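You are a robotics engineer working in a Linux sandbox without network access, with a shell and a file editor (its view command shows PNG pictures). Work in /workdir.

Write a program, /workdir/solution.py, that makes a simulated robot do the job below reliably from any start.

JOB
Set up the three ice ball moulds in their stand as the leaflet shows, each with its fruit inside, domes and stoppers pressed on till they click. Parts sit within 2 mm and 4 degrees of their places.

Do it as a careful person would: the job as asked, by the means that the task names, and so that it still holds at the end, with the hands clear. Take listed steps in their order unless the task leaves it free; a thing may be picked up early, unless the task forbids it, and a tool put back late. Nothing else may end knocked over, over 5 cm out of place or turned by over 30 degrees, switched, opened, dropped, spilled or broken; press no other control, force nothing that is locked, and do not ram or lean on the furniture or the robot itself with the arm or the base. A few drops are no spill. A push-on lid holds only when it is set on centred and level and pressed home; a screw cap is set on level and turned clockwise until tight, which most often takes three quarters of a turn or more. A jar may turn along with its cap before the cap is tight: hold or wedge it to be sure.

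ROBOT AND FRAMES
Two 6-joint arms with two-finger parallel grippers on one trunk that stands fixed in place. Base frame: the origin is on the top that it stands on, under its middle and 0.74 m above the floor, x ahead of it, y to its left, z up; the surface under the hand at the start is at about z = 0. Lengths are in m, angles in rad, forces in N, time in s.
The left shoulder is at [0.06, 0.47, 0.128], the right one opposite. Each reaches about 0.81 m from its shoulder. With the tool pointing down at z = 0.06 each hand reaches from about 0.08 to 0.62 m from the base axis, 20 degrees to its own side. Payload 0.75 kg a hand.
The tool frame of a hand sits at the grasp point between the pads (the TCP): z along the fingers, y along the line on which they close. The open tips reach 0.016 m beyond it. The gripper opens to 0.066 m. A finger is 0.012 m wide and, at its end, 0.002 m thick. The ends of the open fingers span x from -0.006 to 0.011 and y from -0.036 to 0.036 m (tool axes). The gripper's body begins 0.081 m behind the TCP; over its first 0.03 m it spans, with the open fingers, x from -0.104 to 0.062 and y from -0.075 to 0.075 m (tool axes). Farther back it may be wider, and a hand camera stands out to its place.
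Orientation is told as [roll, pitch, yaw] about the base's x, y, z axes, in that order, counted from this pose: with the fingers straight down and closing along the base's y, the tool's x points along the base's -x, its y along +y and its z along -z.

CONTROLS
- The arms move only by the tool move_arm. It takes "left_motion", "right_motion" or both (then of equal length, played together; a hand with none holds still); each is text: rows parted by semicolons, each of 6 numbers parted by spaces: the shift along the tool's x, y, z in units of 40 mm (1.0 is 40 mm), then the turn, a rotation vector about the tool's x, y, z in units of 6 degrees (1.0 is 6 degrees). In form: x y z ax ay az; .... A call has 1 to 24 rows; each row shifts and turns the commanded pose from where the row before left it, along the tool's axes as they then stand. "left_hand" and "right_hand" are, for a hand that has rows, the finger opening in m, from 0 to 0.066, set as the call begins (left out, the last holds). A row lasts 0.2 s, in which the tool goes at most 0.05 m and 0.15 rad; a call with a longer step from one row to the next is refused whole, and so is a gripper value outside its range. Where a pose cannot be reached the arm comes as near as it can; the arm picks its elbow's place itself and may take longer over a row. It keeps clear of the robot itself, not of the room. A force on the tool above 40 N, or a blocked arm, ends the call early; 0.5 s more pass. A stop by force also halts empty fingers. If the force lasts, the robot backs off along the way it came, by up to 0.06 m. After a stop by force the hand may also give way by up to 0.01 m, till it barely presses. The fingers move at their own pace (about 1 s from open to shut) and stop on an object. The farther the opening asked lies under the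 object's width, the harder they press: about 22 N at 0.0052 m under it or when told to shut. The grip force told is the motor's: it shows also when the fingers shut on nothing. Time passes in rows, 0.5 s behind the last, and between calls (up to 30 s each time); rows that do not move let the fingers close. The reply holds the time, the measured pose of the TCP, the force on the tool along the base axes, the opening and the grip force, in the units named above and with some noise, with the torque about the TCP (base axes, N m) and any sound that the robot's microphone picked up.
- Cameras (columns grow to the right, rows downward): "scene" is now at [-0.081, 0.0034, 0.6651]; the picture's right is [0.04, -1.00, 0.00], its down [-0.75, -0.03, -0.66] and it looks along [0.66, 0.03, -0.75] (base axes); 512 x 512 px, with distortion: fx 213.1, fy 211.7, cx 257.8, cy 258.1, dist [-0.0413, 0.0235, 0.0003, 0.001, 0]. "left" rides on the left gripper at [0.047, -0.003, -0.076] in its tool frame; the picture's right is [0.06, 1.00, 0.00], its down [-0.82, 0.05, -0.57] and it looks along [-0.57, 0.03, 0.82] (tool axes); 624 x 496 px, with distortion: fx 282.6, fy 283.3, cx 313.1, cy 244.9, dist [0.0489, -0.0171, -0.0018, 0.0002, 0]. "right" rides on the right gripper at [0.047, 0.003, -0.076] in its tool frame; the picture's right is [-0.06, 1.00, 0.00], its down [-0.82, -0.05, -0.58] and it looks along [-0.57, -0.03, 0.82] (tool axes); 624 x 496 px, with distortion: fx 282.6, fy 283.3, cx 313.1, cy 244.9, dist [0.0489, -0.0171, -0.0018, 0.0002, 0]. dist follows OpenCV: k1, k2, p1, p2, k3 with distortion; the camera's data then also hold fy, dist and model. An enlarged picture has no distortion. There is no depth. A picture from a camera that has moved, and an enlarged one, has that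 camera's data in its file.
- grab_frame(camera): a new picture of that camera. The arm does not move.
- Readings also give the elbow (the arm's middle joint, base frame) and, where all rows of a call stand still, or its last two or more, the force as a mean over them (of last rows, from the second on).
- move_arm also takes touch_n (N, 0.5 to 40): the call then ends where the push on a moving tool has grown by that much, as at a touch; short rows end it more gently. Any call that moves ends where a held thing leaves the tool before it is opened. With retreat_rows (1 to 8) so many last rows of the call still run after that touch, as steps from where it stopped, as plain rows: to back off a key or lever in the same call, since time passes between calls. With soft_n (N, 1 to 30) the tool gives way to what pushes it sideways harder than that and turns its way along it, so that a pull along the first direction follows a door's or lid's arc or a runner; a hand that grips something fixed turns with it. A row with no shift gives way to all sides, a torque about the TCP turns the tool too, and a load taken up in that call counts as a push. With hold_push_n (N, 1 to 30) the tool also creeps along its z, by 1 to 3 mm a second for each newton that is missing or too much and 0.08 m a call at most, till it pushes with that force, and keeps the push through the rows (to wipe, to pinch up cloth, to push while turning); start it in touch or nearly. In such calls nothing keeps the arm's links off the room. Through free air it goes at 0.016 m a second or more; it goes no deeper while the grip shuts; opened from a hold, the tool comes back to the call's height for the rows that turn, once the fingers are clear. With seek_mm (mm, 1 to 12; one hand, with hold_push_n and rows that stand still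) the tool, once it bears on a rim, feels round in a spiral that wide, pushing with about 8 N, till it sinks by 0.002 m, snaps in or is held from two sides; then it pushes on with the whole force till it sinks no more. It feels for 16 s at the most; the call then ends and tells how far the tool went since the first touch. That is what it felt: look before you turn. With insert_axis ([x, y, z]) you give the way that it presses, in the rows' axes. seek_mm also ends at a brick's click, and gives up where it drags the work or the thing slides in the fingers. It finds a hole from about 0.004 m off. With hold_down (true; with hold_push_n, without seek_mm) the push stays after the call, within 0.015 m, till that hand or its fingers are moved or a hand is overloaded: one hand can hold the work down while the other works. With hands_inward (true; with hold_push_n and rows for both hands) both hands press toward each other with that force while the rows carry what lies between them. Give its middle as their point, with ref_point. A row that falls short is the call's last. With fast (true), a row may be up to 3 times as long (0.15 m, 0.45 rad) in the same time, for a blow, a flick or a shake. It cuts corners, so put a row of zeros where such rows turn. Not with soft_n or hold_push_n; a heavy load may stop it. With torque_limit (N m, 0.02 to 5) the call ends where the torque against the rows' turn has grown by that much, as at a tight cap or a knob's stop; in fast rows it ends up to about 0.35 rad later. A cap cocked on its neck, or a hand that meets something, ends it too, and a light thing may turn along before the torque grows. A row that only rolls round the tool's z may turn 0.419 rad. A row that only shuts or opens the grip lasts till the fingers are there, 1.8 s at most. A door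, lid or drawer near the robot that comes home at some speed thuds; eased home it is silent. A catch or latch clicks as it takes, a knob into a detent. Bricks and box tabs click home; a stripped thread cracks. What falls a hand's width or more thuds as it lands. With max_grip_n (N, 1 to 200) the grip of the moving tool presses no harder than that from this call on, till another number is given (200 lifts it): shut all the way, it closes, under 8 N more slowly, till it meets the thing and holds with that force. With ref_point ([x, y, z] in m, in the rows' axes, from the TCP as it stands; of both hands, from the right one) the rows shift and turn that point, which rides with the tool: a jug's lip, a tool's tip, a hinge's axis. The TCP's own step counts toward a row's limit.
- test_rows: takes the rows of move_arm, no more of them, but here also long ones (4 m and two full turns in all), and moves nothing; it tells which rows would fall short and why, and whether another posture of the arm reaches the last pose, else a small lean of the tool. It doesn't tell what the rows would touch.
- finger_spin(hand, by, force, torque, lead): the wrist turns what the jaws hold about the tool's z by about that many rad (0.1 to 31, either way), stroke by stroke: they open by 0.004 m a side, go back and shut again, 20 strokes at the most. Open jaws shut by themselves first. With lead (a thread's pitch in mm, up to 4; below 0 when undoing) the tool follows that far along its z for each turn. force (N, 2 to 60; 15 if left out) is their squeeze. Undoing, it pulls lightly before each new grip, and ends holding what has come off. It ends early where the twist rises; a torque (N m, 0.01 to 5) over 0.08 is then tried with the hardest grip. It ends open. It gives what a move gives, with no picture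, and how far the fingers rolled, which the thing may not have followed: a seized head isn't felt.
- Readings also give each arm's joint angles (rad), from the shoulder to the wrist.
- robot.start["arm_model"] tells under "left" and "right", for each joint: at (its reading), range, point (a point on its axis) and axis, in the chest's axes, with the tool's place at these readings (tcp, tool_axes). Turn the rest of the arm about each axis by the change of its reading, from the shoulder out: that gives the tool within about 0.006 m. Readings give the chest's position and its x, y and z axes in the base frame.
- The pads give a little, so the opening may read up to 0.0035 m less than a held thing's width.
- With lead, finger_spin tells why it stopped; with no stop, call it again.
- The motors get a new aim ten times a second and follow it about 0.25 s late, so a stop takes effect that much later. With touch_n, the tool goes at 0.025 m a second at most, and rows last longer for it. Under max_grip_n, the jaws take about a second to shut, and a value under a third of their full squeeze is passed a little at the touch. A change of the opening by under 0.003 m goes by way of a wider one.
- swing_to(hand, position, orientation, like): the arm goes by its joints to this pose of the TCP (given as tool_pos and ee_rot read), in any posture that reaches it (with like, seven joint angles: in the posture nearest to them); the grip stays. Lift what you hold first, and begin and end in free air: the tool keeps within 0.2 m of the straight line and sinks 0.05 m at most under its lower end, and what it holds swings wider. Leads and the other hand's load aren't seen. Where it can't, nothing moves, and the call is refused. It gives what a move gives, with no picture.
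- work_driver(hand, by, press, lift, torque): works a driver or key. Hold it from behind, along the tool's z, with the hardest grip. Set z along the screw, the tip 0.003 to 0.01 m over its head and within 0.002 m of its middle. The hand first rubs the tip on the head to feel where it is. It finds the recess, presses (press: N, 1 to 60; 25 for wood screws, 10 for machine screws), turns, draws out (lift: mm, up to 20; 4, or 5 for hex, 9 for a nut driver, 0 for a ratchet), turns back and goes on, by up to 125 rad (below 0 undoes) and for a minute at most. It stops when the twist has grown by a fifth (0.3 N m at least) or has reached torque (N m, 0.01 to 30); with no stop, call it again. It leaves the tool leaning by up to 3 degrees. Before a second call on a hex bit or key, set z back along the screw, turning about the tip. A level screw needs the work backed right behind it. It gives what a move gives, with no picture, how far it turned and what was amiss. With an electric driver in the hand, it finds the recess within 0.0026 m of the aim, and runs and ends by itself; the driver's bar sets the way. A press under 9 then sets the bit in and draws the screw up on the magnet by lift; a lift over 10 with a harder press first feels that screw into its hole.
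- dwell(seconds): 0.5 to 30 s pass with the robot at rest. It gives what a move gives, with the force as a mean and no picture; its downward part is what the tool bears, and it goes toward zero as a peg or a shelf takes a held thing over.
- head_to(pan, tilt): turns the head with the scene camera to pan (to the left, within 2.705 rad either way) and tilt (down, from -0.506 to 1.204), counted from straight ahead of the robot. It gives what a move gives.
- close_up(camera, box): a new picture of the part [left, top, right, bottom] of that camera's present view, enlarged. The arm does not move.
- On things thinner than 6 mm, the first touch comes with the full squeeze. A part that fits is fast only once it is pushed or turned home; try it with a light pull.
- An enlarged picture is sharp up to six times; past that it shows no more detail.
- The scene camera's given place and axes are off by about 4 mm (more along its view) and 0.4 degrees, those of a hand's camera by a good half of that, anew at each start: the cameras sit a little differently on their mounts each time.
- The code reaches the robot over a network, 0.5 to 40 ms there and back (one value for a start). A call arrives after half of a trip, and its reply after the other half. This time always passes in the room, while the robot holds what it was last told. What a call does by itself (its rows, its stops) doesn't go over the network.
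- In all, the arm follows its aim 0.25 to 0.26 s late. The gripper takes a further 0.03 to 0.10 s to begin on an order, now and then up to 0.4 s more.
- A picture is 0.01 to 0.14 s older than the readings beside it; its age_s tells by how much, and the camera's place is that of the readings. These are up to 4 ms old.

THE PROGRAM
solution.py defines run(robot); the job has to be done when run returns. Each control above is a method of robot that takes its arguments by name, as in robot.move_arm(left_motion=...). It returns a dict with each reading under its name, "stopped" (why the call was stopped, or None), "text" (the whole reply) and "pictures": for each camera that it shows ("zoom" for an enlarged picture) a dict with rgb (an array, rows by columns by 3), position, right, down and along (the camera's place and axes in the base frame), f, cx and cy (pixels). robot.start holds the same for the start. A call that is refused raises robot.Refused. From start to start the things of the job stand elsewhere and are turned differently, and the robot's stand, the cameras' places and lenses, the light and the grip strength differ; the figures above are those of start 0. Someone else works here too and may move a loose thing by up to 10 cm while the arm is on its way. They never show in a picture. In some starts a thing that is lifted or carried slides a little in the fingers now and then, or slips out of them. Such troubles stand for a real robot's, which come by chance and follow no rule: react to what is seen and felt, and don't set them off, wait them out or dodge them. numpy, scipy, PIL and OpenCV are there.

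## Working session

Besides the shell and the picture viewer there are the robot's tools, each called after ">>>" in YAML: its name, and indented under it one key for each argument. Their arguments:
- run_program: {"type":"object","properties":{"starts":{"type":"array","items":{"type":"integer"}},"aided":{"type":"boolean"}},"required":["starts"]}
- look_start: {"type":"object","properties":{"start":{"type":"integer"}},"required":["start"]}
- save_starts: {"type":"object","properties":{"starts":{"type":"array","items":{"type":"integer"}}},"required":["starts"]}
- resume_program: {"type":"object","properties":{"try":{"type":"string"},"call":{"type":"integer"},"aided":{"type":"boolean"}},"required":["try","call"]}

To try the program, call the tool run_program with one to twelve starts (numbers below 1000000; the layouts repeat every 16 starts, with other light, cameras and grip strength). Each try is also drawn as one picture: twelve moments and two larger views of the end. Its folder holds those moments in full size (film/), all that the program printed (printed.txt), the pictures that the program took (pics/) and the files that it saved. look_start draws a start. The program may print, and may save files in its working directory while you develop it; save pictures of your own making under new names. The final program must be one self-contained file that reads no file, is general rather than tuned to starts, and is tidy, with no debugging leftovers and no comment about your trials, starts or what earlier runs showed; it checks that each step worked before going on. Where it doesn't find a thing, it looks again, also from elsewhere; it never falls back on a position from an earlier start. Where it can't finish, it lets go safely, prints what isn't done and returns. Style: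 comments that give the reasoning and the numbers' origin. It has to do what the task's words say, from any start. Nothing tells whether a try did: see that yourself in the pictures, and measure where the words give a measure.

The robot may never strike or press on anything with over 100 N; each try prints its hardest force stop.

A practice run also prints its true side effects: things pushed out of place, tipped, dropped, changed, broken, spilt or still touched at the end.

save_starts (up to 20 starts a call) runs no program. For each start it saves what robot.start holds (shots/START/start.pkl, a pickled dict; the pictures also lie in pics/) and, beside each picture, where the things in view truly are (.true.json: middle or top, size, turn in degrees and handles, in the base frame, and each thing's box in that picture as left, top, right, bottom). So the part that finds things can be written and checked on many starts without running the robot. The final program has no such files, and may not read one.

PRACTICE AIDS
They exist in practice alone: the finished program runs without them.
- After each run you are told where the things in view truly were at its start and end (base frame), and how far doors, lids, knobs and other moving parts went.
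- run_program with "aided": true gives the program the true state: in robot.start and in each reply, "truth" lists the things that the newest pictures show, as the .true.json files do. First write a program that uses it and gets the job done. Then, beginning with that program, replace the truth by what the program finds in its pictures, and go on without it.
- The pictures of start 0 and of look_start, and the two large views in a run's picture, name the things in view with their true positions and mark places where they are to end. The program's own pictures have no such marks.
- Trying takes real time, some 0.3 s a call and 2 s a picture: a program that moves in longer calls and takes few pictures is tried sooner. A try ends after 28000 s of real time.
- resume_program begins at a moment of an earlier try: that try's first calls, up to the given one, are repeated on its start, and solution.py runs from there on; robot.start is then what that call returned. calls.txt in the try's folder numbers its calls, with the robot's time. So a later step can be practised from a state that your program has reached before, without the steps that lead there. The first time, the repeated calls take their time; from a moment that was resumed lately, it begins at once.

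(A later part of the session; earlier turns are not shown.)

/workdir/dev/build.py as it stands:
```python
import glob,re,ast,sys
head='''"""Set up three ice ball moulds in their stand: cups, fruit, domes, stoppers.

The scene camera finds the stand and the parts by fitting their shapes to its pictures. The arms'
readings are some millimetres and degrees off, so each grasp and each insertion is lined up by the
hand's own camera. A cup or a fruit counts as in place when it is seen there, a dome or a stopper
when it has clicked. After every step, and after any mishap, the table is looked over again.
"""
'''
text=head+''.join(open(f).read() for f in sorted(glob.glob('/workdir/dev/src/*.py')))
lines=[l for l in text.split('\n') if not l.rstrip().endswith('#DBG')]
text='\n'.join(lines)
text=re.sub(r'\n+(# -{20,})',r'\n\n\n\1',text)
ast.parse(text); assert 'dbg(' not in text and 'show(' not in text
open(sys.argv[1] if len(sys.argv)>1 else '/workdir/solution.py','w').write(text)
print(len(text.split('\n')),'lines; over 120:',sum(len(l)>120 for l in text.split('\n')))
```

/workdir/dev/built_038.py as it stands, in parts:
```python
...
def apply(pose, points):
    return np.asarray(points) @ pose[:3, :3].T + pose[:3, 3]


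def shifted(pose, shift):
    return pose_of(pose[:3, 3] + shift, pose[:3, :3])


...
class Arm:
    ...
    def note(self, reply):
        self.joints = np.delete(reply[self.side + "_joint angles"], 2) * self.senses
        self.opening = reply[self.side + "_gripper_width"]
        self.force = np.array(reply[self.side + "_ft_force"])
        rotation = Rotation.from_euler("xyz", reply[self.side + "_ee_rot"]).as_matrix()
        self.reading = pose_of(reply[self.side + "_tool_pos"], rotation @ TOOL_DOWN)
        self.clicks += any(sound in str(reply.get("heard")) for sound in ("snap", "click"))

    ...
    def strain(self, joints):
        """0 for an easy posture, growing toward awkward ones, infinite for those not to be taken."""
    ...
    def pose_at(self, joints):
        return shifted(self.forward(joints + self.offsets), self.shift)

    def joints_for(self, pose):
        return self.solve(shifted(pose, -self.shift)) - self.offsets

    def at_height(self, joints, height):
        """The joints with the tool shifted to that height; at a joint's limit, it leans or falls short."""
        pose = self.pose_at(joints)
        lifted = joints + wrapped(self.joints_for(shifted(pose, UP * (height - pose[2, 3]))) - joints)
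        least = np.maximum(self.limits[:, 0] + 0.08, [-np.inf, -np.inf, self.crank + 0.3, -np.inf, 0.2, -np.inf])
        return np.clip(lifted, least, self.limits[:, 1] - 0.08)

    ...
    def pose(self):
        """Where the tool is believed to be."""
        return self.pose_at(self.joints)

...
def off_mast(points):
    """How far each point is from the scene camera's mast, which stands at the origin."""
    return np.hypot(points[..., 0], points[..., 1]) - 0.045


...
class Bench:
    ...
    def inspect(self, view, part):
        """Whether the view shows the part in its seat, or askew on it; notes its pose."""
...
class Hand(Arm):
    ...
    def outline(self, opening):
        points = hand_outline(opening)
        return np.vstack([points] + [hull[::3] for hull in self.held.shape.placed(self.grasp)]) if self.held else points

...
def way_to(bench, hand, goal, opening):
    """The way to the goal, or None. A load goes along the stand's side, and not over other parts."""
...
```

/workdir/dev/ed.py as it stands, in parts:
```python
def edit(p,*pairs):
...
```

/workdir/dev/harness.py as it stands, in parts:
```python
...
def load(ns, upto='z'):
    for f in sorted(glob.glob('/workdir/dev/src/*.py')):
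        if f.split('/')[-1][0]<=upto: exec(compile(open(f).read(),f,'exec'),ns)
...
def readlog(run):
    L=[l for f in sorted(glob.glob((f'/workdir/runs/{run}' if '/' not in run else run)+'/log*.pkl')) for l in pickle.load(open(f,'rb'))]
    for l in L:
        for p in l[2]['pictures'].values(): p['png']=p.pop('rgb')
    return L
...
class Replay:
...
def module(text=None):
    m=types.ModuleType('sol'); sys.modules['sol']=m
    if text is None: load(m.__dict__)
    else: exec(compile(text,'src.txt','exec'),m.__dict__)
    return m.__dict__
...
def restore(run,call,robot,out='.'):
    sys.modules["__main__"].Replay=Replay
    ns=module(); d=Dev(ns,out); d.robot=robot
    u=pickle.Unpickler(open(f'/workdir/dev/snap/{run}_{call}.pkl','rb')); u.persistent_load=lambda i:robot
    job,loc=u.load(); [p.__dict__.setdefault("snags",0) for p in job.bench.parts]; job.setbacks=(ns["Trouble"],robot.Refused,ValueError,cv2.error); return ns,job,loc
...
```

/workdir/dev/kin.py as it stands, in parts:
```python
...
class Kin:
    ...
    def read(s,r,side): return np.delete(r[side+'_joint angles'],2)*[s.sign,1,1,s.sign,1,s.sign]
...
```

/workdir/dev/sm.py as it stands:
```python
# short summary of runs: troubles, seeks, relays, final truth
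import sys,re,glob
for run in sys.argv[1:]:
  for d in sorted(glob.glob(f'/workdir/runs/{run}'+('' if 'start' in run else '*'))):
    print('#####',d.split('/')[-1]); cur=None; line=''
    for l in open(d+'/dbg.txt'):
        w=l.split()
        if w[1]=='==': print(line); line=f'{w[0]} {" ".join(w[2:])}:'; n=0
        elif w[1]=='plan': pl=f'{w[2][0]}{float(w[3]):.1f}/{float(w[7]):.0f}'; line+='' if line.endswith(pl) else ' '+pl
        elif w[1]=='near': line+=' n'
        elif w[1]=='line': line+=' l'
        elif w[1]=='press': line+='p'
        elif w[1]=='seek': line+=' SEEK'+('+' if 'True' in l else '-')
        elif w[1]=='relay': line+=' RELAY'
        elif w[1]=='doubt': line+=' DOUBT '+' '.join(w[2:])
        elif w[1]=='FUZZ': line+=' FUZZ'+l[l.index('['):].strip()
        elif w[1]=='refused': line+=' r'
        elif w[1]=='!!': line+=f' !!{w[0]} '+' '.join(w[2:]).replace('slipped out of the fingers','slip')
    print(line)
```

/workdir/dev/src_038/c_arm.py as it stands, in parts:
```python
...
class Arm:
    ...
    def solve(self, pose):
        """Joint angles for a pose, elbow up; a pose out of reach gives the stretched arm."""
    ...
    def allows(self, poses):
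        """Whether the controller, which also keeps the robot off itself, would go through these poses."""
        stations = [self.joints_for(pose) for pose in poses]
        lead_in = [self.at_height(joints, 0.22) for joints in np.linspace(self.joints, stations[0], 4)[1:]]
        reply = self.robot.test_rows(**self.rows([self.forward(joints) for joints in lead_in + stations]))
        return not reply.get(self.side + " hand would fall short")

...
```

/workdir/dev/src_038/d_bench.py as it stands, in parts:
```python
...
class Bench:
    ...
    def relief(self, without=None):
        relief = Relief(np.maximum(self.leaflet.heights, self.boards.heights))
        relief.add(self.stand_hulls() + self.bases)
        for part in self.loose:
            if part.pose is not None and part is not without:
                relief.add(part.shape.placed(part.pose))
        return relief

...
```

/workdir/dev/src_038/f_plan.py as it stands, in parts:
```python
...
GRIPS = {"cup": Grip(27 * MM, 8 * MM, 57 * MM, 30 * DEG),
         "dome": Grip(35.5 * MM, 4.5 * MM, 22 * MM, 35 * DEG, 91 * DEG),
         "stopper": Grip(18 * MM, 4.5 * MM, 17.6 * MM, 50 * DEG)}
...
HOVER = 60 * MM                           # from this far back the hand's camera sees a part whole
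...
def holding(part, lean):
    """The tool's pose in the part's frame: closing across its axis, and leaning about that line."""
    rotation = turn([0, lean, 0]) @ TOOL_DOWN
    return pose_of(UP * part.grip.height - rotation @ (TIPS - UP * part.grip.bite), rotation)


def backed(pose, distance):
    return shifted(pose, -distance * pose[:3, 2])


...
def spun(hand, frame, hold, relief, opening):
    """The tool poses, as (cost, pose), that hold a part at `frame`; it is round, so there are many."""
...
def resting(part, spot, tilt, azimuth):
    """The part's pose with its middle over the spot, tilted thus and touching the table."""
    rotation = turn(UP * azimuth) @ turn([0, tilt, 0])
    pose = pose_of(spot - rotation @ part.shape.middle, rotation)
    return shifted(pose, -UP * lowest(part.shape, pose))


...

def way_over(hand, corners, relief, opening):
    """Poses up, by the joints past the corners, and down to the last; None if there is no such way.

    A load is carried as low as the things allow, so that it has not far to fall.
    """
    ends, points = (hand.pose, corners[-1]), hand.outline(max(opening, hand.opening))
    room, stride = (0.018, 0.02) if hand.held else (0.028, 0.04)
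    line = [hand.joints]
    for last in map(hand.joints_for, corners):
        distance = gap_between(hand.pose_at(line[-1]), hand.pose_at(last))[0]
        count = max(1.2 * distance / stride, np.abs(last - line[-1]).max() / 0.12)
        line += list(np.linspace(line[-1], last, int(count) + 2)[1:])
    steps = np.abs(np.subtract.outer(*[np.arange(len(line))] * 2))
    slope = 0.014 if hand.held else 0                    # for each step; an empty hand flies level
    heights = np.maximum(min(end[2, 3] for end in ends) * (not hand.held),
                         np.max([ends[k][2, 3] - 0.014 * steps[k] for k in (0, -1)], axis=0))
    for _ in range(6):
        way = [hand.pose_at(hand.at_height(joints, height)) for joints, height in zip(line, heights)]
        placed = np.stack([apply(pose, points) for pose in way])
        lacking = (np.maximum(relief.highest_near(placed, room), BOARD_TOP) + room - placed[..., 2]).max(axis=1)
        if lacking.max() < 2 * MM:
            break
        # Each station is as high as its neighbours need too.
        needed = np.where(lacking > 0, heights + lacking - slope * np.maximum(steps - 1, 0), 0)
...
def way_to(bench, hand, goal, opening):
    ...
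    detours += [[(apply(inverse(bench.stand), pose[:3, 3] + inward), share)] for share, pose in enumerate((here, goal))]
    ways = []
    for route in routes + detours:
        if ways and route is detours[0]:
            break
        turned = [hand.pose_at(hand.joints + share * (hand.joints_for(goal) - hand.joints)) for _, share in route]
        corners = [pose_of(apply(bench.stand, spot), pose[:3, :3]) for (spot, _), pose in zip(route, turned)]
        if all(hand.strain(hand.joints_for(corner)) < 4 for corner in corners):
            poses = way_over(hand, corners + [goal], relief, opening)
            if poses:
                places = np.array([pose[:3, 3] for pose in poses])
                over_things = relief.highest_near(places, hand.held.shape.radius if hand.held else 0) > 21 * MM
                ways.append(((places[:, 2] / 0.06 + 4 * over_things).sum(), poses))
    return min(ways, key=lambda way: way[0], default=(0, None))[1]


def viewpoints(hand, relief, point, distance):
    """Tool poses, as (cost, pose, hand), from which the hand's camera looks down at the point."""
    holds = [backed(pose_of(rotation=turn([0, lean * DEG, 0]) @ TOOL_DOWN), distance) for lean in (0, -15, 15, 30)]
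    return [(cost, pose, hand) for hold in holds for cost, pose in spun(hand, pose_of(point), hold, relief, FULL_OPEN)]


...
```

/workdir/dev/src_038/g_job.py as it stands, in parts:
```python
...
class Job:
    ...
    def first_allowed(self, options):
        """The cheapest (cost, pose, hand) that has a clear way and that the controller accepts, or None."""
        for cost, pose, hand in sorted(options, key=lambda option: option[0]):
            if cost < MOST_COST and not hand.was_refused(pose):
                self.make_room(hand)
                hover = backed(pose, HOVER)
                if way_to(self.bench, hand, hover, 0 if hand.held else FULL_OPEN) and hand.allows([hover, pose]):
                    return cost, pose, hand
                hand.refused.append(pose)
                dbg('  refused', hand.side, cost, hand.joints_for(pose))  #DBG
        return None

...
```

>>> run_program:
  starts: [409]
  aided: true

```text
start 409: the program ran to its end; ended at 568 s after 399 calls; force stops 0; side effects: none; picture: runs/039_start409/film.png
truly, at the start (base frame, m): mould cup middle [0.202, 0.414, 0.024], turned -157.0 degrees; cherry middle [0.187, 0.202, 0.011], turned -145.0 degrees; mould cup middle [0.398, 0.13, 0.018], turned 77.0 degrees; melon ball middle [0.286, 0.27, 0.023], turned -61.0 degrees; mould cup middle [0.42, 0.354, 0.029], turned -114.0 degrees; green grape middle [0.404, 0.459, 0.01], turned -16.0 degrees; mould dome middle [0.354, -0.361, 0.028], turned 92.0 degrees; mould stopper middle [0.27, -0.137, 0.023], turned -92.0 degrees; mould dome middle [0.167, -0.336, 0.026], turned 142.0 degrees; mould stopper middle [0.45, -0.326, 0.012], turned 10.0 degrees; mould dome middle [0.175, -0.158, 0.027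], turned 54.0 degrees; mould stopper middle [0.414, -0.032, 0.012], turned -90.0 degrees; dome board middle [0.291, -0.232, 0.01], turned -93.0 degrees; ice mould stand middle [0.28, 0.05, 0.012], turned -90.0 degrees; fruit board middle [0.325, 0.312, 0.007], turned -90.0 degrees; ice ball moulds leaflet middle [0.582, 0.054, 0.133], turned -89.0 degrees
truly, at the end (base frame, m): mould cup middle [0.285, 0.126, 0.028], turned 159.0 degrees; mould cup middle [0.285, 0.05, 0.028], turned 76.0 degrees; melon ball middle [0.285, 0.051, 0.028], turned -19.0 degrees; mould cup middle [0.286, -0.026, 0.028], turned 154.0 degrees; green grape middle [0.285, -0.026, 0.026], turned -91.0 degrees; mould dome middle [0.285, 0.126, 0.06], turned -118.0 degrees; mould stopper middle [0.285, 0.126, 0.083], turned -77.0 degrees; mould dome middle [0.285, 0.05, 0.06], turned -24.0 degrees; mould stopper middle [0.285, 0.05, 0.083], turned 69.0 degrees; mould dome middle [0.286, -0.026, 0.06], turned -52.0 degrees; mould stopper middle [0.286, -0.026, 0.083], turned -105.0 degrees; fruit board middle [0.325, 0.312, 0.007], turned -90.0 degrees; dome board middle [0.291, -0.232, 0.01], turned -93.0 degrees; checked tea towel middle [0.267, 0.7, 0.019], its own corners [[0.354, 0.665, 0.01], [0.28, 0.741, 0.001], [0.174, 0.782, 0.001], [0.284, 0.634, 0.042]], 20% lying open; cocktail napkin middle [0.105, 0.698, 0.015], its own corners [[0.082, 0.72, 0.004], [0.071, 0.82, 0.001], [0.094, 0.636, 0.033], [0.187, 0.652, 0.001]], 32% lying open
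All three moulds are set up.
```

```bash
cd /workdir; python3 dev/sm.py 039; cat > solution.py <<'E'
import pickle
def run(robot):
    s={k:v for k,v in robot.start.items() if k!='pictures'}
    pickle.dump(s,open('state.pkl','wb'))
    print(s['right_joint angles'], s['right_tool_pos'], s['right_gripper_width'])
E
sed -n 1,200p dev/src/e_hand.py
```

```text
##### 039_start409

34 blue cup: l0.7/10 n l l lpppp
67 pink cup: l0.5/0 n n l lpp SEEK+
98 teal cup: l0.7/0 n l lpp SEEK+
128 cherry: l0.8/0 n n l l
156 melon ball: l0.6/0 n l l
183 grape: l1.3/0 n l l l
212 blue dome: r1.3/20 n l l lp
240 pink dome: r0.9/20 r r1.8/30 n l lppp
270 teal dome: r0.2/10 n l lppp
299 blue stopper: l1.7/20 n l lpp SEEK+
329 pink stopper: r0.7/10 n n l l lpppp
362 teal stopper: r0.5/10 n l l l l l l lppp


# ---------------------------------------------------------------- the hands

WHOLE_VIEW, NEAR_VIEW = [0, 0, 624, 496], [112, 0, 512, 318]      # the latter: what lies before the fingers
EASE = 4.5 * MM                           # opened by this much the fingers are free, and still fit into a cup
# Spread of the joints' reading errors (rad) and of the arm's place as the scene camera has it (m).
ERROR_SPREAD = np.array([13, 5, 8, 40, 23, 38, 7, 5, 4]) * 1e-3


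def hand_outline(opening):
    """Points on the outside of the hand, in the tool frame, from the robot's data sheet."""
    fingers = [(x, opening / 2 + thick, 0.016 - back)
               for back in np.array([0, 5, 11, 19, 30, 44, 60, 78]) * MM
               for x in np.linspace(-3 * MM - 0.33 * back, 9 * MM + 0.19 * back, 3)
               for thick in (0, 2.5 * MM + 0.45 * back)]
    body = [(x, y, -0.081) for x in np.linspace(-0.104, 0.062, 8) for y in np.linspace(-0.075, 0.075, 7)]
    camera = [(0.064, y, -0.064) for y in (-0.021, 0, 0.021)]
    wrist = [(x, y, z) for x in (-0.07, 0, 0.07) for y in (-0.07, 0, 0.07) for z in (-0.13, -0.19)]
    return np.vstack([fingers, np.array(fingers) * [1, -1, 1], body, camera, wrist])


class Hand(Arm):
    """An arm with its camera, and the part that it holds."""

    def __init__(self, robot, side):
        super().__init__(robot, side)
        self.told_mount = inverse(self.reading) @ camera_pose(robot.start["pictures"][side])
        self.mount = self.told_mount      # the camera in the tool frame
        self.calibrated = False
        self.held, self.grasp = None, None        # the part, and its pose in the tool frame
        # Parked here, the arm hides none of the work from the scene camera.
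        self.rest = pose_of([0.33, 0.9 * self.shoulder[1], 0.25], TOOL_DOWN)

    def outline(self, opening):
        points = hand_outline(opening)
        return np.vstack([points] + [hull[::3] for hull in self.held.shape.placed(self.grasp)]) if self.held else points

    def play(self, poses, opening=None, **options):
        stopped = super().play(poses, opening, **options)
        if self.held and (self.opening < self.held.grip.width - 6 * MM or "left the tool" in (stopped or "")):
            part, self.held = self.held, None
            part.lost_at = self.pose[:3, 3]
            super().play([self.command], part.grip.width + EASE)
            raise Trouble(f"the {part.name} slipped out of the fingers")
        return stopped

    def look(self, box=WHOLE_VIEW):
        picture = self.robot.close_up(camera=self.side, box=box)["pictures"]["zoom"]
        # The arm may have crept since its last reply; the picture's place tells by how much.
        reading = camera_pose(picture) @ inverse(self.told_mount)
        self.joints, self.reading = self.joints + self.solve(reading) - self.solve(self.reading), reading
        view = View(picture, self.pose @ self.mount)
        view.hidden |= view.cover([apply(self.pose, hull) for hull in finger_hulls(self.opening)], 4)
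        return view

    def align_camera(self):
        """Correct the camera's mounting error, by the fingers that it sees."""
        view = View(self.robot.close_up(camera=self.side, box=WHOLE_VIEW)["pictures"]["zoom"], self.told_mount)
        edges = finger_edges(self.opening)
        pose, _ = refine(view, np.eye(4), lambda eye: [edges], view.eye, [0.003] * 6, narrowing(25))
        dbg('fingers', self.side, support(view, pose, edges).mean(), pose[:3, 3] / MM, turn_vector(pose[:3, :3]) / DEG)  #DBG
        if support(view, pose, edges).mean() < 0.6:
            raise Trouble(f"the {self.side} camera does not make out its fingers")
        self.mount = inverse(pose) @ self.told_mount

    def learn(self, sights):
        """Fit the arm's errors to sights, each its joint readings and the tool's true pose."""
        def misses(errors):
            self.offsets, self.shift = np.split(errors * ERROR_SPREAD, [6])
            poses = [(self.pose_at(joints), true) for joints, true in sights]
            gaps = [np.r_[(a - b)[:3, 3] / MM, turn_vector(a[:3, :3] @ b[:3, :3].T) / (0.4 * DEG)] for a, b in poses]
            return np.concatenate([errors] + gaps)

        return np.abs(misses(least_squares(misses, np.zeros(9), loss="soft_l1").x)[9:]).max(initial=0)

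    def held_edges(self, eye, blends):
        outline, *inner = self.held.edges(eye)
        if self.held.kind != "stopper":
            return [outline] + inner
        # In the hand's shade its top may be darker than its wall, and its dome has its colour.
        plain = [Edges(edges.points, edges.tangents, bold=True) for edges in (outline, inner[0])]
        return plain if blends else [outline, plain[1]]

    def see_held(self, view, blends=False, jolted=False):
        """Measure how the part sits in the fingers, and hide it in the view; returns whether it is made out.

        Where it `blends` with what lies behind it, it is only checked that it sits as before.
        """
        part, local = self.held, view.in_frame(self.pose)
        pivot, down = part.grip.height * UP, self.pose[:3, :3].T @ -UP

        def edges_of(eye):
            return self.held_edges(eye, blends)

        def fitted(start, spread, reach):
            grasp, _ = refine(local, start, edges_of, pivot, spread * np.repeat([MM, DEG], 3), narrowing(reach))
            groups = edges_of(apply(inverse(grasp), local.eye))
            borne = np.concatenate([support(local, grasp, edges) for edges in groups])
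            return borne.sum() / (len(borne) + 5), grasp

        def fitting(fit):
            """A stopper's few edges fit in many poses; its outline has to cover its colour too."""
            if part.kind != "stopper":
                return fit[0]
            near = local.cover(Ball(48).placed(pose_of(apply(self.grasp, pivot) - 24 * MM * UP)))
            seen = view.patches(part.colour, 8) & near & ~view.hidden
            return fit[0] + 2 * overlap(local.cover(part.shape.placed(fit[1])) & ~view.hidden, seen)

        # Flat pads centre it between them and square it to them; it is free to slide and to rock.
        # A stopper's picture tells its tilt only to some degrees; how it lay on the table tells more.
        free, unrocked = np.array([4, 0.6, 4, 1.5, 8, 1.5]), np.array([2, 0.4, 2, 0.3, 0.3, 0.3])
        fits = [fitted(self.grasp, unrocked, 6) if part.kind == "stopper" else fitted(self.grasp, free, 3)]
        enough = 0.5 if part.kind == "stopper" and not jolted else 0.8
        starts = [(0, 0, 12), (4, 0, 12), (-4, 0, 12), (8, 0, 12), (13, 0, 12), (0, 0, 28)]
        rocks = {"fruit": (), "stopper": (12, 24, 40, 56, 72)}.get(part.kind, (12, 24))
        if fits[0][0] < enough and not blends:
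            for slid, rocked, reach in starts + [(0, sign * rock, 12) for rock in rocks for sign in (1, -1)]:
                start = self.grasp @ pose_of(pivot, turn(self.grasp[1, :3] * rocked * DEG)) @ pose_of(-pivot)
                fits.append(fitted(shifted(start, slid * MM * down), free, reach))
                if fits[-1][0] > 0.8:
                    break
        quality, grasp = max(fits, key=fitting)
        dbg('  held', fits[0][0], quality, (apply(grasp, pivot) - apply(self.grasp, pivot)) / MM, turn_vector(grasp[:3, :3] @ self.grasp[:3, :3].T) / DEG)  #DBG
        if quality > 0.3 and not blends:
            # The smaller it looks, the worse that tells its distance; weigh it against how parts slide.
            moved, sight = (apply(grasp, pivot) - start for start in (apply(self.grasp, pivot), local.eye))
            likely = (1.2 * MM) ** 2 * np.eye(3) + (4 * MM) ** 2 * np.outer(down, down)
            error = (0.2 * MM) ** 2 * np.eye(3) + (25e-6 / part.shape.radius) ** 2 * np.outer(unit(sight), unit(sight))
            grasp = shifted(grasp, -error @ np.linalg.solve(likely + error, moved))
            dbg('   taken', (apply(grasp, pivot) - apply(self.grasp, pivot)) / MM)  #DBG
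            self.grasp = grasp
        show(local, [(self.grasp, edges_of(apply(inverse(self.grasp), local.eye)))])  #DBG
        view.hidden |= local.cover(part.shape.placed(self.grasp), 4)
        return quality > (0.42 if blends else 0.3)
```

>>> resume_program:
  try: "038_start409"
  call: 403
  aided: true

```text
start 409: the program ran to its end; ended at 581 s after 0 calls; force stops 0; side effects: none; picture: runs/040_start409/film.png
truly, at the start (base frame, m): mould cup middle [0.202, 0.414, 0.024], turned -157.0 degrees; cherry middle [0.187, 0.202, 0.011], turned -145.0 degrees; mould cup middle [0.398, 0.13, 0.018], turned 77.0 degrees; melon ball middle [0.286, 0.27, 0.023], turned -61.0 degrees; mould cup middle [0.42, 0.354, 0.029], turned -114.0 degrees; green grape middle [0.404, 0.459, 0.01], turned -16.0 degrees; mould dome middle [0.354, -0.361, 0.028], turned 92.0 degrees; mould stopper middle [0.27, -0.137, 0.023], turned -92.0 degrees; mould dome middle [0.167, -0.336, 0.026], turned 142.0 degrees; mould stopper middle [0.45, -0.326, 0.012], turned 10.0 degrees; mould dome middle [0.175, -0.158, 0.027], turned 54.0 degrees; mould stopper middle [0.414, -0.032, 0.012], turned -90.0 degrees; dome board middle [0.291, -0.232, 0.01], turned -93.0 degrees; ice mould stand middle [0.28, 0.05, 0.012], turned -90.0 degrees; fruit board middle [0.325, 0.312, 0.007], turned -90.0 degrees; ice ball moulds leaflet middle [0.582, 0.054, 0.133], turned -89.0 degrees
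truly, at the end (base frame, m): mould cup middle [0.285, 0.126, 0.028], turned 144.0 degrees; mould cup middle [0.285, 0.051, 0.028], turned 91.0 degrees; melon ball middle [0.285, 0.05, 0.028], turned -16.0 degrees; mould cup middle [0.285, -0.026, 0.028], turned -161.0 degrees; green grape middle [0.285, -0.027, 0.026], turned -94.0 degrees; mould dome middle [0.285, 0.126, 0.06], turned -118.0 degrees; mould stopper middle [0.285, 0.126, 0.083], turned -77.0 degrees; mould dome middle [0.285, 0.051, 0.06], turned -23.0 degrees; mould stopper middle [0.285, 0.051, 0.083], turned 68.0 degrees; mould dome middle [0.285, -0.026, 0.06], turned -53.0 degrees; mould stopper middle [0.109, 0.104, 0.009], turned 61.0 degrees; ice mould stand middle [0.28, 0.05, 0.012], turned -90.0 degrees; fruit board middle [0.325, 0.312, 0.007], turned -90.0 degrees; checked tea towel middle [0.267, 0.7, 0.019], its own corners [[0.354, 0.665, 0.01], [0.28, 0.741, 0.001], [0.174, 0.782, 0.001], [0.284, 0.634, 0.042]], 20% lying open; dome board middle [0.291, -0.232, 0.01], turned -93.0 degrees; cocktail napkin middle [0.105, 0.698, 0.015], its own corners [[0.082, 0.72, 0.004], [0.071, 0.82, 0.001], [0.094, 0.636, 0.033], [0.187, 0.652, 0.001]], 32% lying open
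[1.464, 0.855, 0.0, 0.747, 0.038, 1.52, 2.016] [0.1128, 0.0965, 0.0709] 0.0319
```

```bash
cd /workdir; cp dev/built_038.py solution.py; cd dev; PYTHONPATH=. python3 harness.py 039_start409 362 2>&1 | tail -3; cat > y1.py <<'E'
import harness,pickle,numpy as np
class R:
    Refused=Exception; log=[0]
ns,job,loc=harness.restore('039_start409',362,R(),'/tmp')
globals().update({k:v for k,v in ns.items() if not k.startswith('__')})
s=pickle.load(open('/workdir/runs/040_start409/state.pkl','rb'))
h=job.hands[1]; h.note(s); b=job.bench
print(h.pose.round(3), h.joints, h.strain(h.joints))
pts=h.outline(h.opening)
print('mast',off_mast(apply(h.pose,pts)).min())
print(way_to(b,h,h.rest,0) is None)
line=np.linspace(h.joints,h.joints_for(h.rest),12)
for q in line:
    p=h.pose_at(q); print(p[:3,3].round(3), off_mast(apply(p,pts)).min().round(4), off_mast(apply(h.pose_at(h.at_height(q,0.25)),pts)).min().round(4), h.strain(q))
for x in (0.26,0.31):
    c=shifted(h.pose,np.array([x-h.pose[0,3],0,0])); print(x,h.joints_for(c),h.strain(h.joints_for(c)))
c=shifted(h.pose,np.array([0,-0.09,0])); print(h.strain(h.joints_for(c)),off_mast(apply(c,pts)).min())
import inspect; print(inspect.getsource(off_mast))
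E
PYTHONPATH=. python3 y1.py
```

```text
  File "/workdir/dev/harness.py", line 1, in <module>
    import pickle, numpy as np, cv2, glob, sys
ModuleNotFoundError: No module named 'cv2'Traceback (most recent call last):
  File "/workdir/dev/y1.py", line 1, in <module>
    import harness,pickle,numpy as np
  File "/workdir/dev/harness.py", line 1, in <module>
    import pickle, numpy as np, cv2, glob, sys
ModuleNotFoundError: No module named 'cv2'
```

```bash
cd /workdir/dev; echo $PYTHONPATH; python3 harness.py 039_start409 362 2>&1 | tail -3; python3 y1.py
```

```text
[[-0.862  0.506 -0.006  0.108]
 [ 0.506  0.862  0.003  0.095]
 [ 0.007 -0.    -1.     0.07 ]
 [ 0.     0.     0.     1.   ]] [1.464 0.855 0.747 0.038 1.52  2.016] 0.5681365255813713
mast 0.016718620794309448
True
[0.108 0.095 0.07 ] 0.0167 -0.0198 0.5681365255813713
[0.171 0.068 0.099] 0.0411 0.0315 0.3281911173323071
[0.228 0.032 0.126] 0.0904 0.0921 0.1601249140140763
[ 0.277 -0.011  0.15 ] 0.1477 0.1482 0.0639379156266785
[ 0.317 -0.061  0.173] 0.2057 0.2057 0.03661311580002337
[ 0.347 -0.115  0.193] 0.251 0.251 0.028143627881563785
[ 0.367 -0.171  0.21 ] 0.2828 0.2828 0.02079686521571804
[ 0.377 -0.228  0.224] 0.3086 0.3086 0.014572827802486135
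[ 0.377 -0.283  0.235] 0.333 0.333 0.009471515641868057
[ 0.369 -0.335  0.243] 0.3556 0.3556 0.005492928733863813
[ 0.353 -0.382  0.248] 0.3759 0.3759 0.0026370670784734073
[ 0.33  -0.423  0.25 ] 0.3934 0.3934 0.0009039306756968312
0.26 [1.20810121 1.14108604 0.19597301 0.03867381 1.78659096 1.76188955] inf
0.31 [1.13197502 1.14797369 0.19597301 0.03872862 1.78021471 1.68573131] inf
0.08016575341170488 -0.02082959583313579
def off_mast(points):
    """How far each point is from the scene camera's mast, which stands at the origin."""
    return np.hypot(points[..., 0], points[..., 1]) - 0.045
```

```bash
cd /workdir/dev; cat > e40.py <<'E'
from ed import edit
edit('f_plan.py',
('''def way_over(hand, corners, relief, opening):
    """Poses up, by the joints past the corners, and down to the last; None if there is no such way.

    A load is carried as low as the things allow, so that it has not far to fall.
    """''','''def way_over(hand, corners, relief, opening, level):
    """Poses up, by the joints past the corners, and down to the last; None if there is no such way.

    It is flown `level`, or else as low as the things allow.
    """'''),
('''    slope = 0.014 if hand.held else 0                    # for each step; an empty hand flies level
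    heights = np.maximum(min(end[2, 3] for end in ends) * (not hand.held),
''','''    slope = 0 if level else 0.014                        # for each step
    heights = np.maximum(min(end[2, 3] for end in ends) * level,
'''),
('''            poses = way_over(hand, corners + [goal], relief, opening)
''','''            # A load stays low, so that it has not far to fall; a stretched arm may have to as well.
            poses = (not hand.held and way_over(hand, corners + [goal], relief, opening, level=True)
                     or way_over(hand, corners + [goal], relief, opening, level=False))
'''),
('''def viewpoints(''','''def has_way_back(bench, hand, pose):
    """Whether the hand could leave that pose again, empty and open."""
    there = copy.copy(hand)
    there.joints, there.held = hand.joints_for(pose), None
    return way_to(bench, there, hand.rest, FULL_OPEN) is not None


def viewpoints('''))
edit('g_job.py',
('''                if way_to(self.bench, hand, hover, 0 if hand.held else FULL_OPEN) and hand.allows([hover, pose]):
''','''                if (way_to(self.bench, hand, hover, 0 if hand.held else FULL_OPEN)
                        and has_way_back(self.bench, hand, hover) and hand.allows([hover, pose])):
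'''),
('that has a clear way and that the controller accepts, or None.','with a clear way there and back that the controller accepts, or None.'))
E
python3 e40.py; cat > y2.py <<'E'
import harness,pickle,numpy as np,time,copy
class R:
    Refused=Exception; log=[0]
ns,job,loc=harness.restore('039_start409',362,R(),'/tmp')
globals().update({k:v for k,v in ns.items() if not k.startswith('__')})
s=pickle.load(open('/workdir/runs/040_start409/state.pkl','rb'))
h=job.hands[1]; j0=h.joints.copy(); h.note(s); b=job.bench
w=way_to(b,h,h.rest,0); print(w is None, w and np.array([p[:3,3] for p in w]).round(3)[:8])
h.joints=j0
rng=np.random.default_rng(0); relief=b.relief(); part=[p for p in b.loose][0]; part.grip=GRIPS['stopper']
n=dead=shaky=noway=0; t=time.time()
while time.time()-t<400:
    hand=job.hands[rng.integers(2)]; hand.joints=hand.joints_for(hand.rest)
    spot=np.array([rng.uniform(0.06,0.5),rng.uniform(-0.4,0.48),0]) if rng.random()<.5 else np.array([rng.uniform(0.06,0.2),rng.uniform(-0.25,0.25),0])
    opts=[o for o in spun(hand,resting(part,spot,0,0),holding(part,rng.uniform(-50,50)*DEG),relief,0.032) if o[0]<10]
    if not opts: continue
    pose=opts[rng.integers(len(opts))][1]; hover=backed(pose,HOVER); n+=1
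    if not has_way_back(b,hand,hover): dead+=1; continue
    for k in range(2):
        there=copy.copy(hand); there.joints=hand.joints_for(shifted(hover,rng.normal(0,0.004,3)))+rng.normal(0,0.005,6); there.opening=0.032
        if way_to(b,there,hand.rest,0) is None: shaky+=1; print('shaky',hand.side,hover[:3,3].round(3),there.joints.round(2)); break
print(n,dead,shaky)
E
python3 y2.py
```

```text
False [[ 0.108  0.095  0.098]
 [ 0.147  0.08   0.112]
 [ 0.184  0.061  0.126]
 [ 0.219  0.039  0.14 ]
 [ 0.251  0.014  0.14 ]
 [ 0.279 -0.014  0.14 ]
 [ 0.305 -0.044  0.126]
 [ 0.326 -0.076  0.126]]
2251 1 0
```

```bash
cd /workdir; cmp solution.py dev/built_038.py && echo "solution = built_038"; awk '$1>=362' runs/039_start409/dbg.txt | cut -c1-170; echo; awk '$1>=490 && $1<=620' runs/037_start301/dbg.txt | grep -v "taken" | cut -c1-170
```

```text
solution = built_038
362    on seat 0.78 0.78
362    mounted blue [1.78 0.48]
362    on seat 0.77 0.77
362    mounted pink [1.45 3.09]
362    on seat 0.80 0.80
362    mounted teal [1.75 1.36]
362 == teal stopper
363  plan right 0.47 tilt 10.00 lean 10.00 [0.86 0.71 1.16 0.11 1.10 -0.46]
365   sight ((1.20, teal stopper, -2, 0))
365   spot [0.38 0.72 0.01] 0.22
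366  plan right 0.48 tilt 10.00 lean 10.00 [0.86 0.71 1.16 0.11 1.10 -0.46]
368   near 0.79 [0.32 0.33 -0.43] miss [-0.40 -0.88 -3.16]
369   down None [0.12 -0.41 1.01] [-0.50 0.50 0.90]
370   width 16.10 17.60
372   held 0.68 0.68 [-1.13 -0.00 1.43] [0.00 -0.02 -0.00]
372    taken [-0.45 0.04 0.09]
373  seat 0.39 [1.10 0.40 1.45 0.02 1.11 0.08]
376   held 0.61 0.61 [-0.15 0.05 0.62] [-0.00 -0.03 0.00]
376   line 0.64 [0.71 -0.62 -0.87] [-0.43 0.70 -0.05] miss [-2.00 -0.33 -1.34] 0.43
378   held 0.71 0.71 [-0.53 -0.01 1.27] [-0.02 -0.03 0.00]
378   line 0.61 [0.62 -0.03 -0.60] [-0.36 1.01 -0.10] miss [0.99 -1.61 -0.33] 0.69
380   held 0.68 0.68 [-0.31 -0.00 0.89] [-0.00 -0.03 0.00]
380   line 0.62 [0.63 0.10 -0.41] [-0.34 1.00 -0.14] miss [-1.25 0.88 0.05] 0.16
382   held 0.71 0.71 [-0.48 -0.01 1.21] [-0.01 -0.03 0.00]
382   line 0.61 [0.71 0.13 -1.00] [-0.41 1.05 -0.18] miss [0.83 -1.78 1.17] 0.55
384   held 0.71 0.71 [-0.33 0.01 0.90] [-0.00 -0.02 0.00]
384   line 0.63 [1.40 -0.44 -0.14] [-0.50 0.94 -0.20] miss [-1.36 0.59 -1.17] 0.53
386   held 0.70 0.70 [-0.54 -0.02 1.29] [-0.02 -0.03 0.00]
386   line 0.62 [0.70 -0.27 -0.41] [-0.42 0.99 -0.17] miss [1.03 -1.51 0.23] 0.54
388   held 0.70 0.70 [-0.32 0.02 0.92] [-0.01 -0.02 0.00]
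388   line 0.63 [0.77 0.68 -0.25] [-0.34 0.96 -0.07] miss [-0.53 -0.06 0.18] 0.25
389    press 5.80 None [-0.1 0.1 6.8] [0.90 -0.20 1.00] False
390    press 1.80 None [-0.15 0.03 2.85] [1.40 0.10 2.80] False
391    press -2.20 None [-0.24 -0.58 -0.71] [-0.5 -0.9 8.1] True
394   seat? 0.68 [1.08 -0.39 -0.33] [0.0 3.5 0.0]
394 True
399    on seat 0.78 0.78
399    mounted blue [1.35 0.41]
399    on seat 0.77 0.77
399    mounted pink [1.20 2.71]
399    on seat 0.77 0.77
399    mounted teal [1.55 0.45]

490    on seat 0.78 0.78
490    mounted blue [3.2 0.6]
490    on seat 0.82 0.82
490    mounted pink [2.52 0.12]
490    on seat 0.79 0.79
490    mounted teal [2.15 0.34]
490 == pink stopper
494   sight ((1.19, pink stopper, 1, 83))
494   spot [-0.85 0.15 -0.51] 82.56
497  plan left 6.91 tilt 40.00 lean 50.00 [-0.87 0.77 1.23 -0.76 0.66 1.15]
499   sight ((1.17, pink stopper, 0, 82))
499   spot [3.6 0.5 0.1] 82.19
500  plan left 5.39 tilt 40.00 lean 50.00 [-0.87 0.77 1.23 -0.75 0.65 1.13]
502   near 0.77 [-0.52 1.69 0.00] miss [-1.4 2.4 -4.6]
504   near 0.74 [0.60 0.50 -0.10] miss [-0.51 -0.60 -1.28]
505   down None [1.16 -0.89 0.84] [-2.4 4.1 1.1]
506   width 16.50 17.60
508   held 0.70 0.70 [-2.05 -0.14 0.54] [0.00 0.01 0.01]
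509  seat 3.23 [-1.40 0.62 1.33 0.73 1.54 1.06]
513   held 0.78 0.78 [-0.74 0.15 1.85] [0.01 -0.01 0.01]
513   line 0.66 [1.18 0.78 -1.29] [0.14 0.53 0.22] miss [-4.4 -2.4 -1.9] 0.51
515   held 0.70 0.70 [-0.65 0.02 1.57] [0.01 -0.01 0.01]
515   line 0.65 [0.85 -0.27 -0.70] [-0.10 0.51 0.20] miss [0.19 -1.03 -0.96] 0.37
517   held 0.73 0.73 [-0.70 0.09 1.73] [0.01 -0.01 0.01]
517   line 0.65 [1.51 0.03 -0.31] [-0.11 0.48 0.22] miss [0.38 -1.25 -0.95] 0.47
519   held 0.69 0.69 [-0.66 0.03 1.61] [0.01 -0.01 0.01]
519   line 0.65 [0.57 -0.06 -0.83] [-0.05 0.56 0.21] miss [-0.10 -1.46 0.17] 0.32
521   held 0.70 0.70 [-0.70 0.07 1.73] [0.01 -0.00 0.01]
521   line 0.65 [1.27 0.03 -0.69] [-0.04 0.63 0.31] miss [-0.47 -1.42 0.11] 0.24
523   held 0.69 0.69 [-0.70 0.05 1.73] [0.01 -0.01 0.01]
523   line 0.67 [1.00 0.29 -1.20] [0.00 0.58 0.22] miss [-0.16 -1.77 -0.08] 0.13
525   held 0.69 0.69 [-0.75 0.10 1.84] [0.01 -0.01 0.01]
525   line 0.66 [0.79 0.30 -1.09] [-0.04 0.62 0.17] miss [0.10 -1.84 -0.24] 0.15
525 !! the pink stopper does not come true over its seat
526  relay (7.65, [0.13 0.10 0.02])
529   held 0.75 0.75 [-0.86 0.18 1.94] [-0.00 -0.03 -0.00]
531   set down [0.25 -0.32 0.86] [0.1 0.0 5.6]
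540    on seat 0.78 0.78
540    mounted blue [3.2 0.4]
540    on seat 0.82 0.82
540    mounted pink [2.51 0.11]
540    on seat 0.78 0.78
540    mounted teal [2.11 0.37]
540 == pink stopper
543   sight ((1.17, pink stopper, -1, 88))
543   spot [0.06 -0.54 -0.39] 88.37
544  plan left 6.69 tilt 40.00 lean 50.00 [-1.18 0.60 1.56 -0.46 1.54 2.62]
547   sight ((1.18, pink stopper, 1, 89))
547   spot [-0.59 -1.89 -0.01] 89.16
548  plan left 8.02 tilt 40.00 lean 50.00 [-1.18 0.61 1.55 -0.46 1.54 2.62]
550   near 0.78 [1.19 -0.41 0.69] miss [-2.2 -1.0 -4.4]
552   near 0.83 [0.47 0.16 0.37] miss [-0.96 -1.56 1.11]
553   down None [0.49 -1.11 0.19] [0.20 -0.60 1.00]
554   width 16.20 17.60
556   held 0.64 0.64 [-1.20 0.03 1.20] [-0.00 -0.01 -0.00]
557  seat 3.17 [-1.40 0.62 1.33 0.74 1.55 1.06]
561   held 0.69 0.69 [-0.66 -0.04 1.26] [0.00 -0.02 0.00]
561   line 0.68 [1.05 0.29 -0.90] [0.12 0.48 0.24] miss [-2.81 -0.80 -2.52] 0.55
563   held 0.69 0.69 [-0.81 -0.03 1.59] [-0.00 -0.00 -0.00]
563   line 0.66 [1.57 0.70 -1.52] [0.10 0.53 0.25] miss [-0.31 -2.06 -0.57] 0.44
565   held 0.70 0.70 [-0.77 -0.04 1.49] [-0.00 -0.01 -0.00]
565   line 0.66 [1.21 0.46 -1.25] [0.10 0.51 0.15] miss [-0.52 -1.35 0.18] 0.14
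567   held 0.67 0.67 [-0.73 -0.09 1.39] [0.01 -0.02 0.01]
567   line 0.67 [0.49 0.06 -1.57] [0.06 0.54 0.13] miss [0.29 -1.51 -1.16] 0.49
569   held 0.68 0.68 [-0.81 -0.02 1.59] [-0.00 -0.01 -0.00]
569   line 0.58 [0.84 1.41 -1.85] [0.14 0.44 -0.50] miss [0.17 -1.55 0.42] 0.35
571   held 0.72 0.72 [-0.81 -0.05 1.64] [0.00 -0.00 0.00]
571   line 0.65 [1.28 0.36 -1.54] [0.07 0.53 0.18] miss [0.16 -1.28 -1.29] 0.62
572    press 5.80 None [0.2 0.0 7.0] [-0.30 -0.10 1.70] False
573    press 1.80 None [0.3 -0.0 4.5] [-0.20 -1.30 3.00] False
574    press -2.20 None [0.18 0.40 2.14] [-1.8 1.2 5.2] True
577   seat? 0.65 [0.76 0.63 -1.27] [0.0 3.5 0.0]
577 True
583    on seat 0.79 0.79
583    mounted blue [3.16 0.31]
583    on seat 0.78 0.78
583    mounted pink [2.26 0.37]
583    on seat 0.79 0.79
583    mounted teal [1.80 0.26]
583 == teal stopper
584  plan right 0.32 tilt 0.00 lean 0.00 [0.46 -0.07 2.33 0.05 0.91 -0.02]
586   sight ((1.19, teal stopper, 13, 1))
586   spot [-1.8 3.7 0.0] 0.72
587  plan right 0.32 tilt 0.00 lean 0.00 [0.47 -0.07 2.33 0.05 0.91 -0.01]
589   near 0.81 [1.49 -0.73 0.75] miss [0.88 -1.72 0.77]
590   down None [0.00 -1.79 0.67] [-0.10 1.10 1.30]
591   width 16.60 17.60
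593   held 0.67 0.67 [-0.77 -0.22 0.27] [-0.00 0.00 0.00]
594  seat 0.34 [1.07 0.53 1.23 0.05 1.41 0.06]
597   held 0.66 0.66 [-0.34 -0.09 0.68] [-0.00 0.01 0.00]
597   line 0.68 [0.16 -0.24 0.60] [-0.03 0.07 -0.24] miss [-0.33 1.05 -2.61] 0.19
599   held 0.67 0.67 [-0.29 -0.03 0.65] [-0.01 -0.00 0.00]
599   line 0.67 [0.19 -0.06 0.59] [-0.04 0.08 -0.17] miss [1.53 -0.83 1.86] 0.63
601   held 0.67 0.67 [0.05 0.06 0.20] [-0.00 0.00 0.00]
601   line 0.66 [0.25 0.14 0.56] [-0.01 0.19 -0.36] miss [-1.86 -0.06 -2.16] 0.12
603   held 0.66 0.66 [-0.27 -0.05 0.64] [-0.00 -0.00 0.00]
603   line 0.66 [0.40 0.36 0.57] [0.04 0.08 -0.32] miss [1.03 -1.01 0.74] 0.12
605   held 0.69 0.69 [-0.27 -0.02 0.63] [-0.01 -0.00 0.00]
605   line 0.67 [0.02 -0.40 0.29] [-0.15 0.17 -0.26] miss [1.50 -0.86 0.93] 0.42
607   held 0.67 0.67 [0.14 0.02 0.01] [0.00 0.01 -0.00]
607   line 0.66 [-0.05 -0.63 0.48] [-0.16 0.24 -0.29] miss [-1.88 0.27 -1.66] 0.08
609   held 0.66 0.66 [-0.17 -0.02 0.47] [-0.00 -0.00 0.00]
609   line 0.65 [-0.04 -0.16 0.56] [-0.02 0.17 -0.31] miss [0.06 -1.45 0.50] 0.18
610    press 5.80 None [0.1 0.1 6.8] [0.9 2.1 4.0] False
611    press 1.80 None [-0.4 0.6 3.3] [1.60 0.90 2.20] False
612    press -2.20 None [-0.27 0.88 -0.58] [1.6 2.4 3.5] True
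615   seat? 0.68 [-0.23 0.32 2.38] [0.0 3.5 0.0]
615 True
620    on seat 0.79 0.79
620    mounted blue [3.2 0.4]
620    on seat 0.78 0.78
620    mounted pink [2.37 0.36]
620    on seat 0.75 0.75
620    mounted teal [1.85 0.21]
```

```bash
cd /workdir; python3 dev/build.py; cp solution.py dev/built_041.py; cd dev; cat > y3.py <<'E'
# record every settle in line_up: goal, command, joints at reply, joints after the look
import harness,sys,pickle,numpy as np
run=sys.argv[1]; out=[]
ns=harness.module(open(f'/workdir/runs/{run}/src.txt').read()); ns['dbg']=ns['show']=lambda *a,**k:None
r=harness.Replay(harness.readlog(run)); job=ns['Job'](r)
H=ns['Hand']; s0=ns['Arm'].settle; l0=H.look
def settle(self,pose,way_in,**o):
    fresh=self.ways is None
    s0(self,pose,way_in,**o)
    out.append(dict(call=len(r.log)-1,who=sys._getframe(1).f_code.co_name,side=self.side,kind=self.held and self.held.kind,fresh=fresh,ways=self.ways.copy(),goal=self.joints_for(pose),cmd=self.solve(self.command),reply=self.joints.copy(),
        J=np.array([(self.pose_at(self.joints+e*1e-4)-self.pose)[:3,3]/1e-4 for e in np.eye(6)]).T))
def look(self,*a,**k):
    v=l0(self,*a,**k)
    if out and out[-1]['call']==len(r.log)-2: out[-1]['after']=self.joints.copy()
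    return v
ns['Arm'].settle=settle; H.look=look
try: job.do()
except BaseException as e: print(run,'ended',repr(e)[:80])
pickle.dump(out,open(f'/tmp/settle_{run}.pkl','wb')); print(run,len(out))
E
nproc; (ls ../runs | grep -E "^(035|037|039)_" | xargs -P 3 -n 1 python3 y3.py > /tmp/y3.log 2>&1 &) ; sleep 1; echo started
```

```text
2263 lines; over 120: 0
2
started
```

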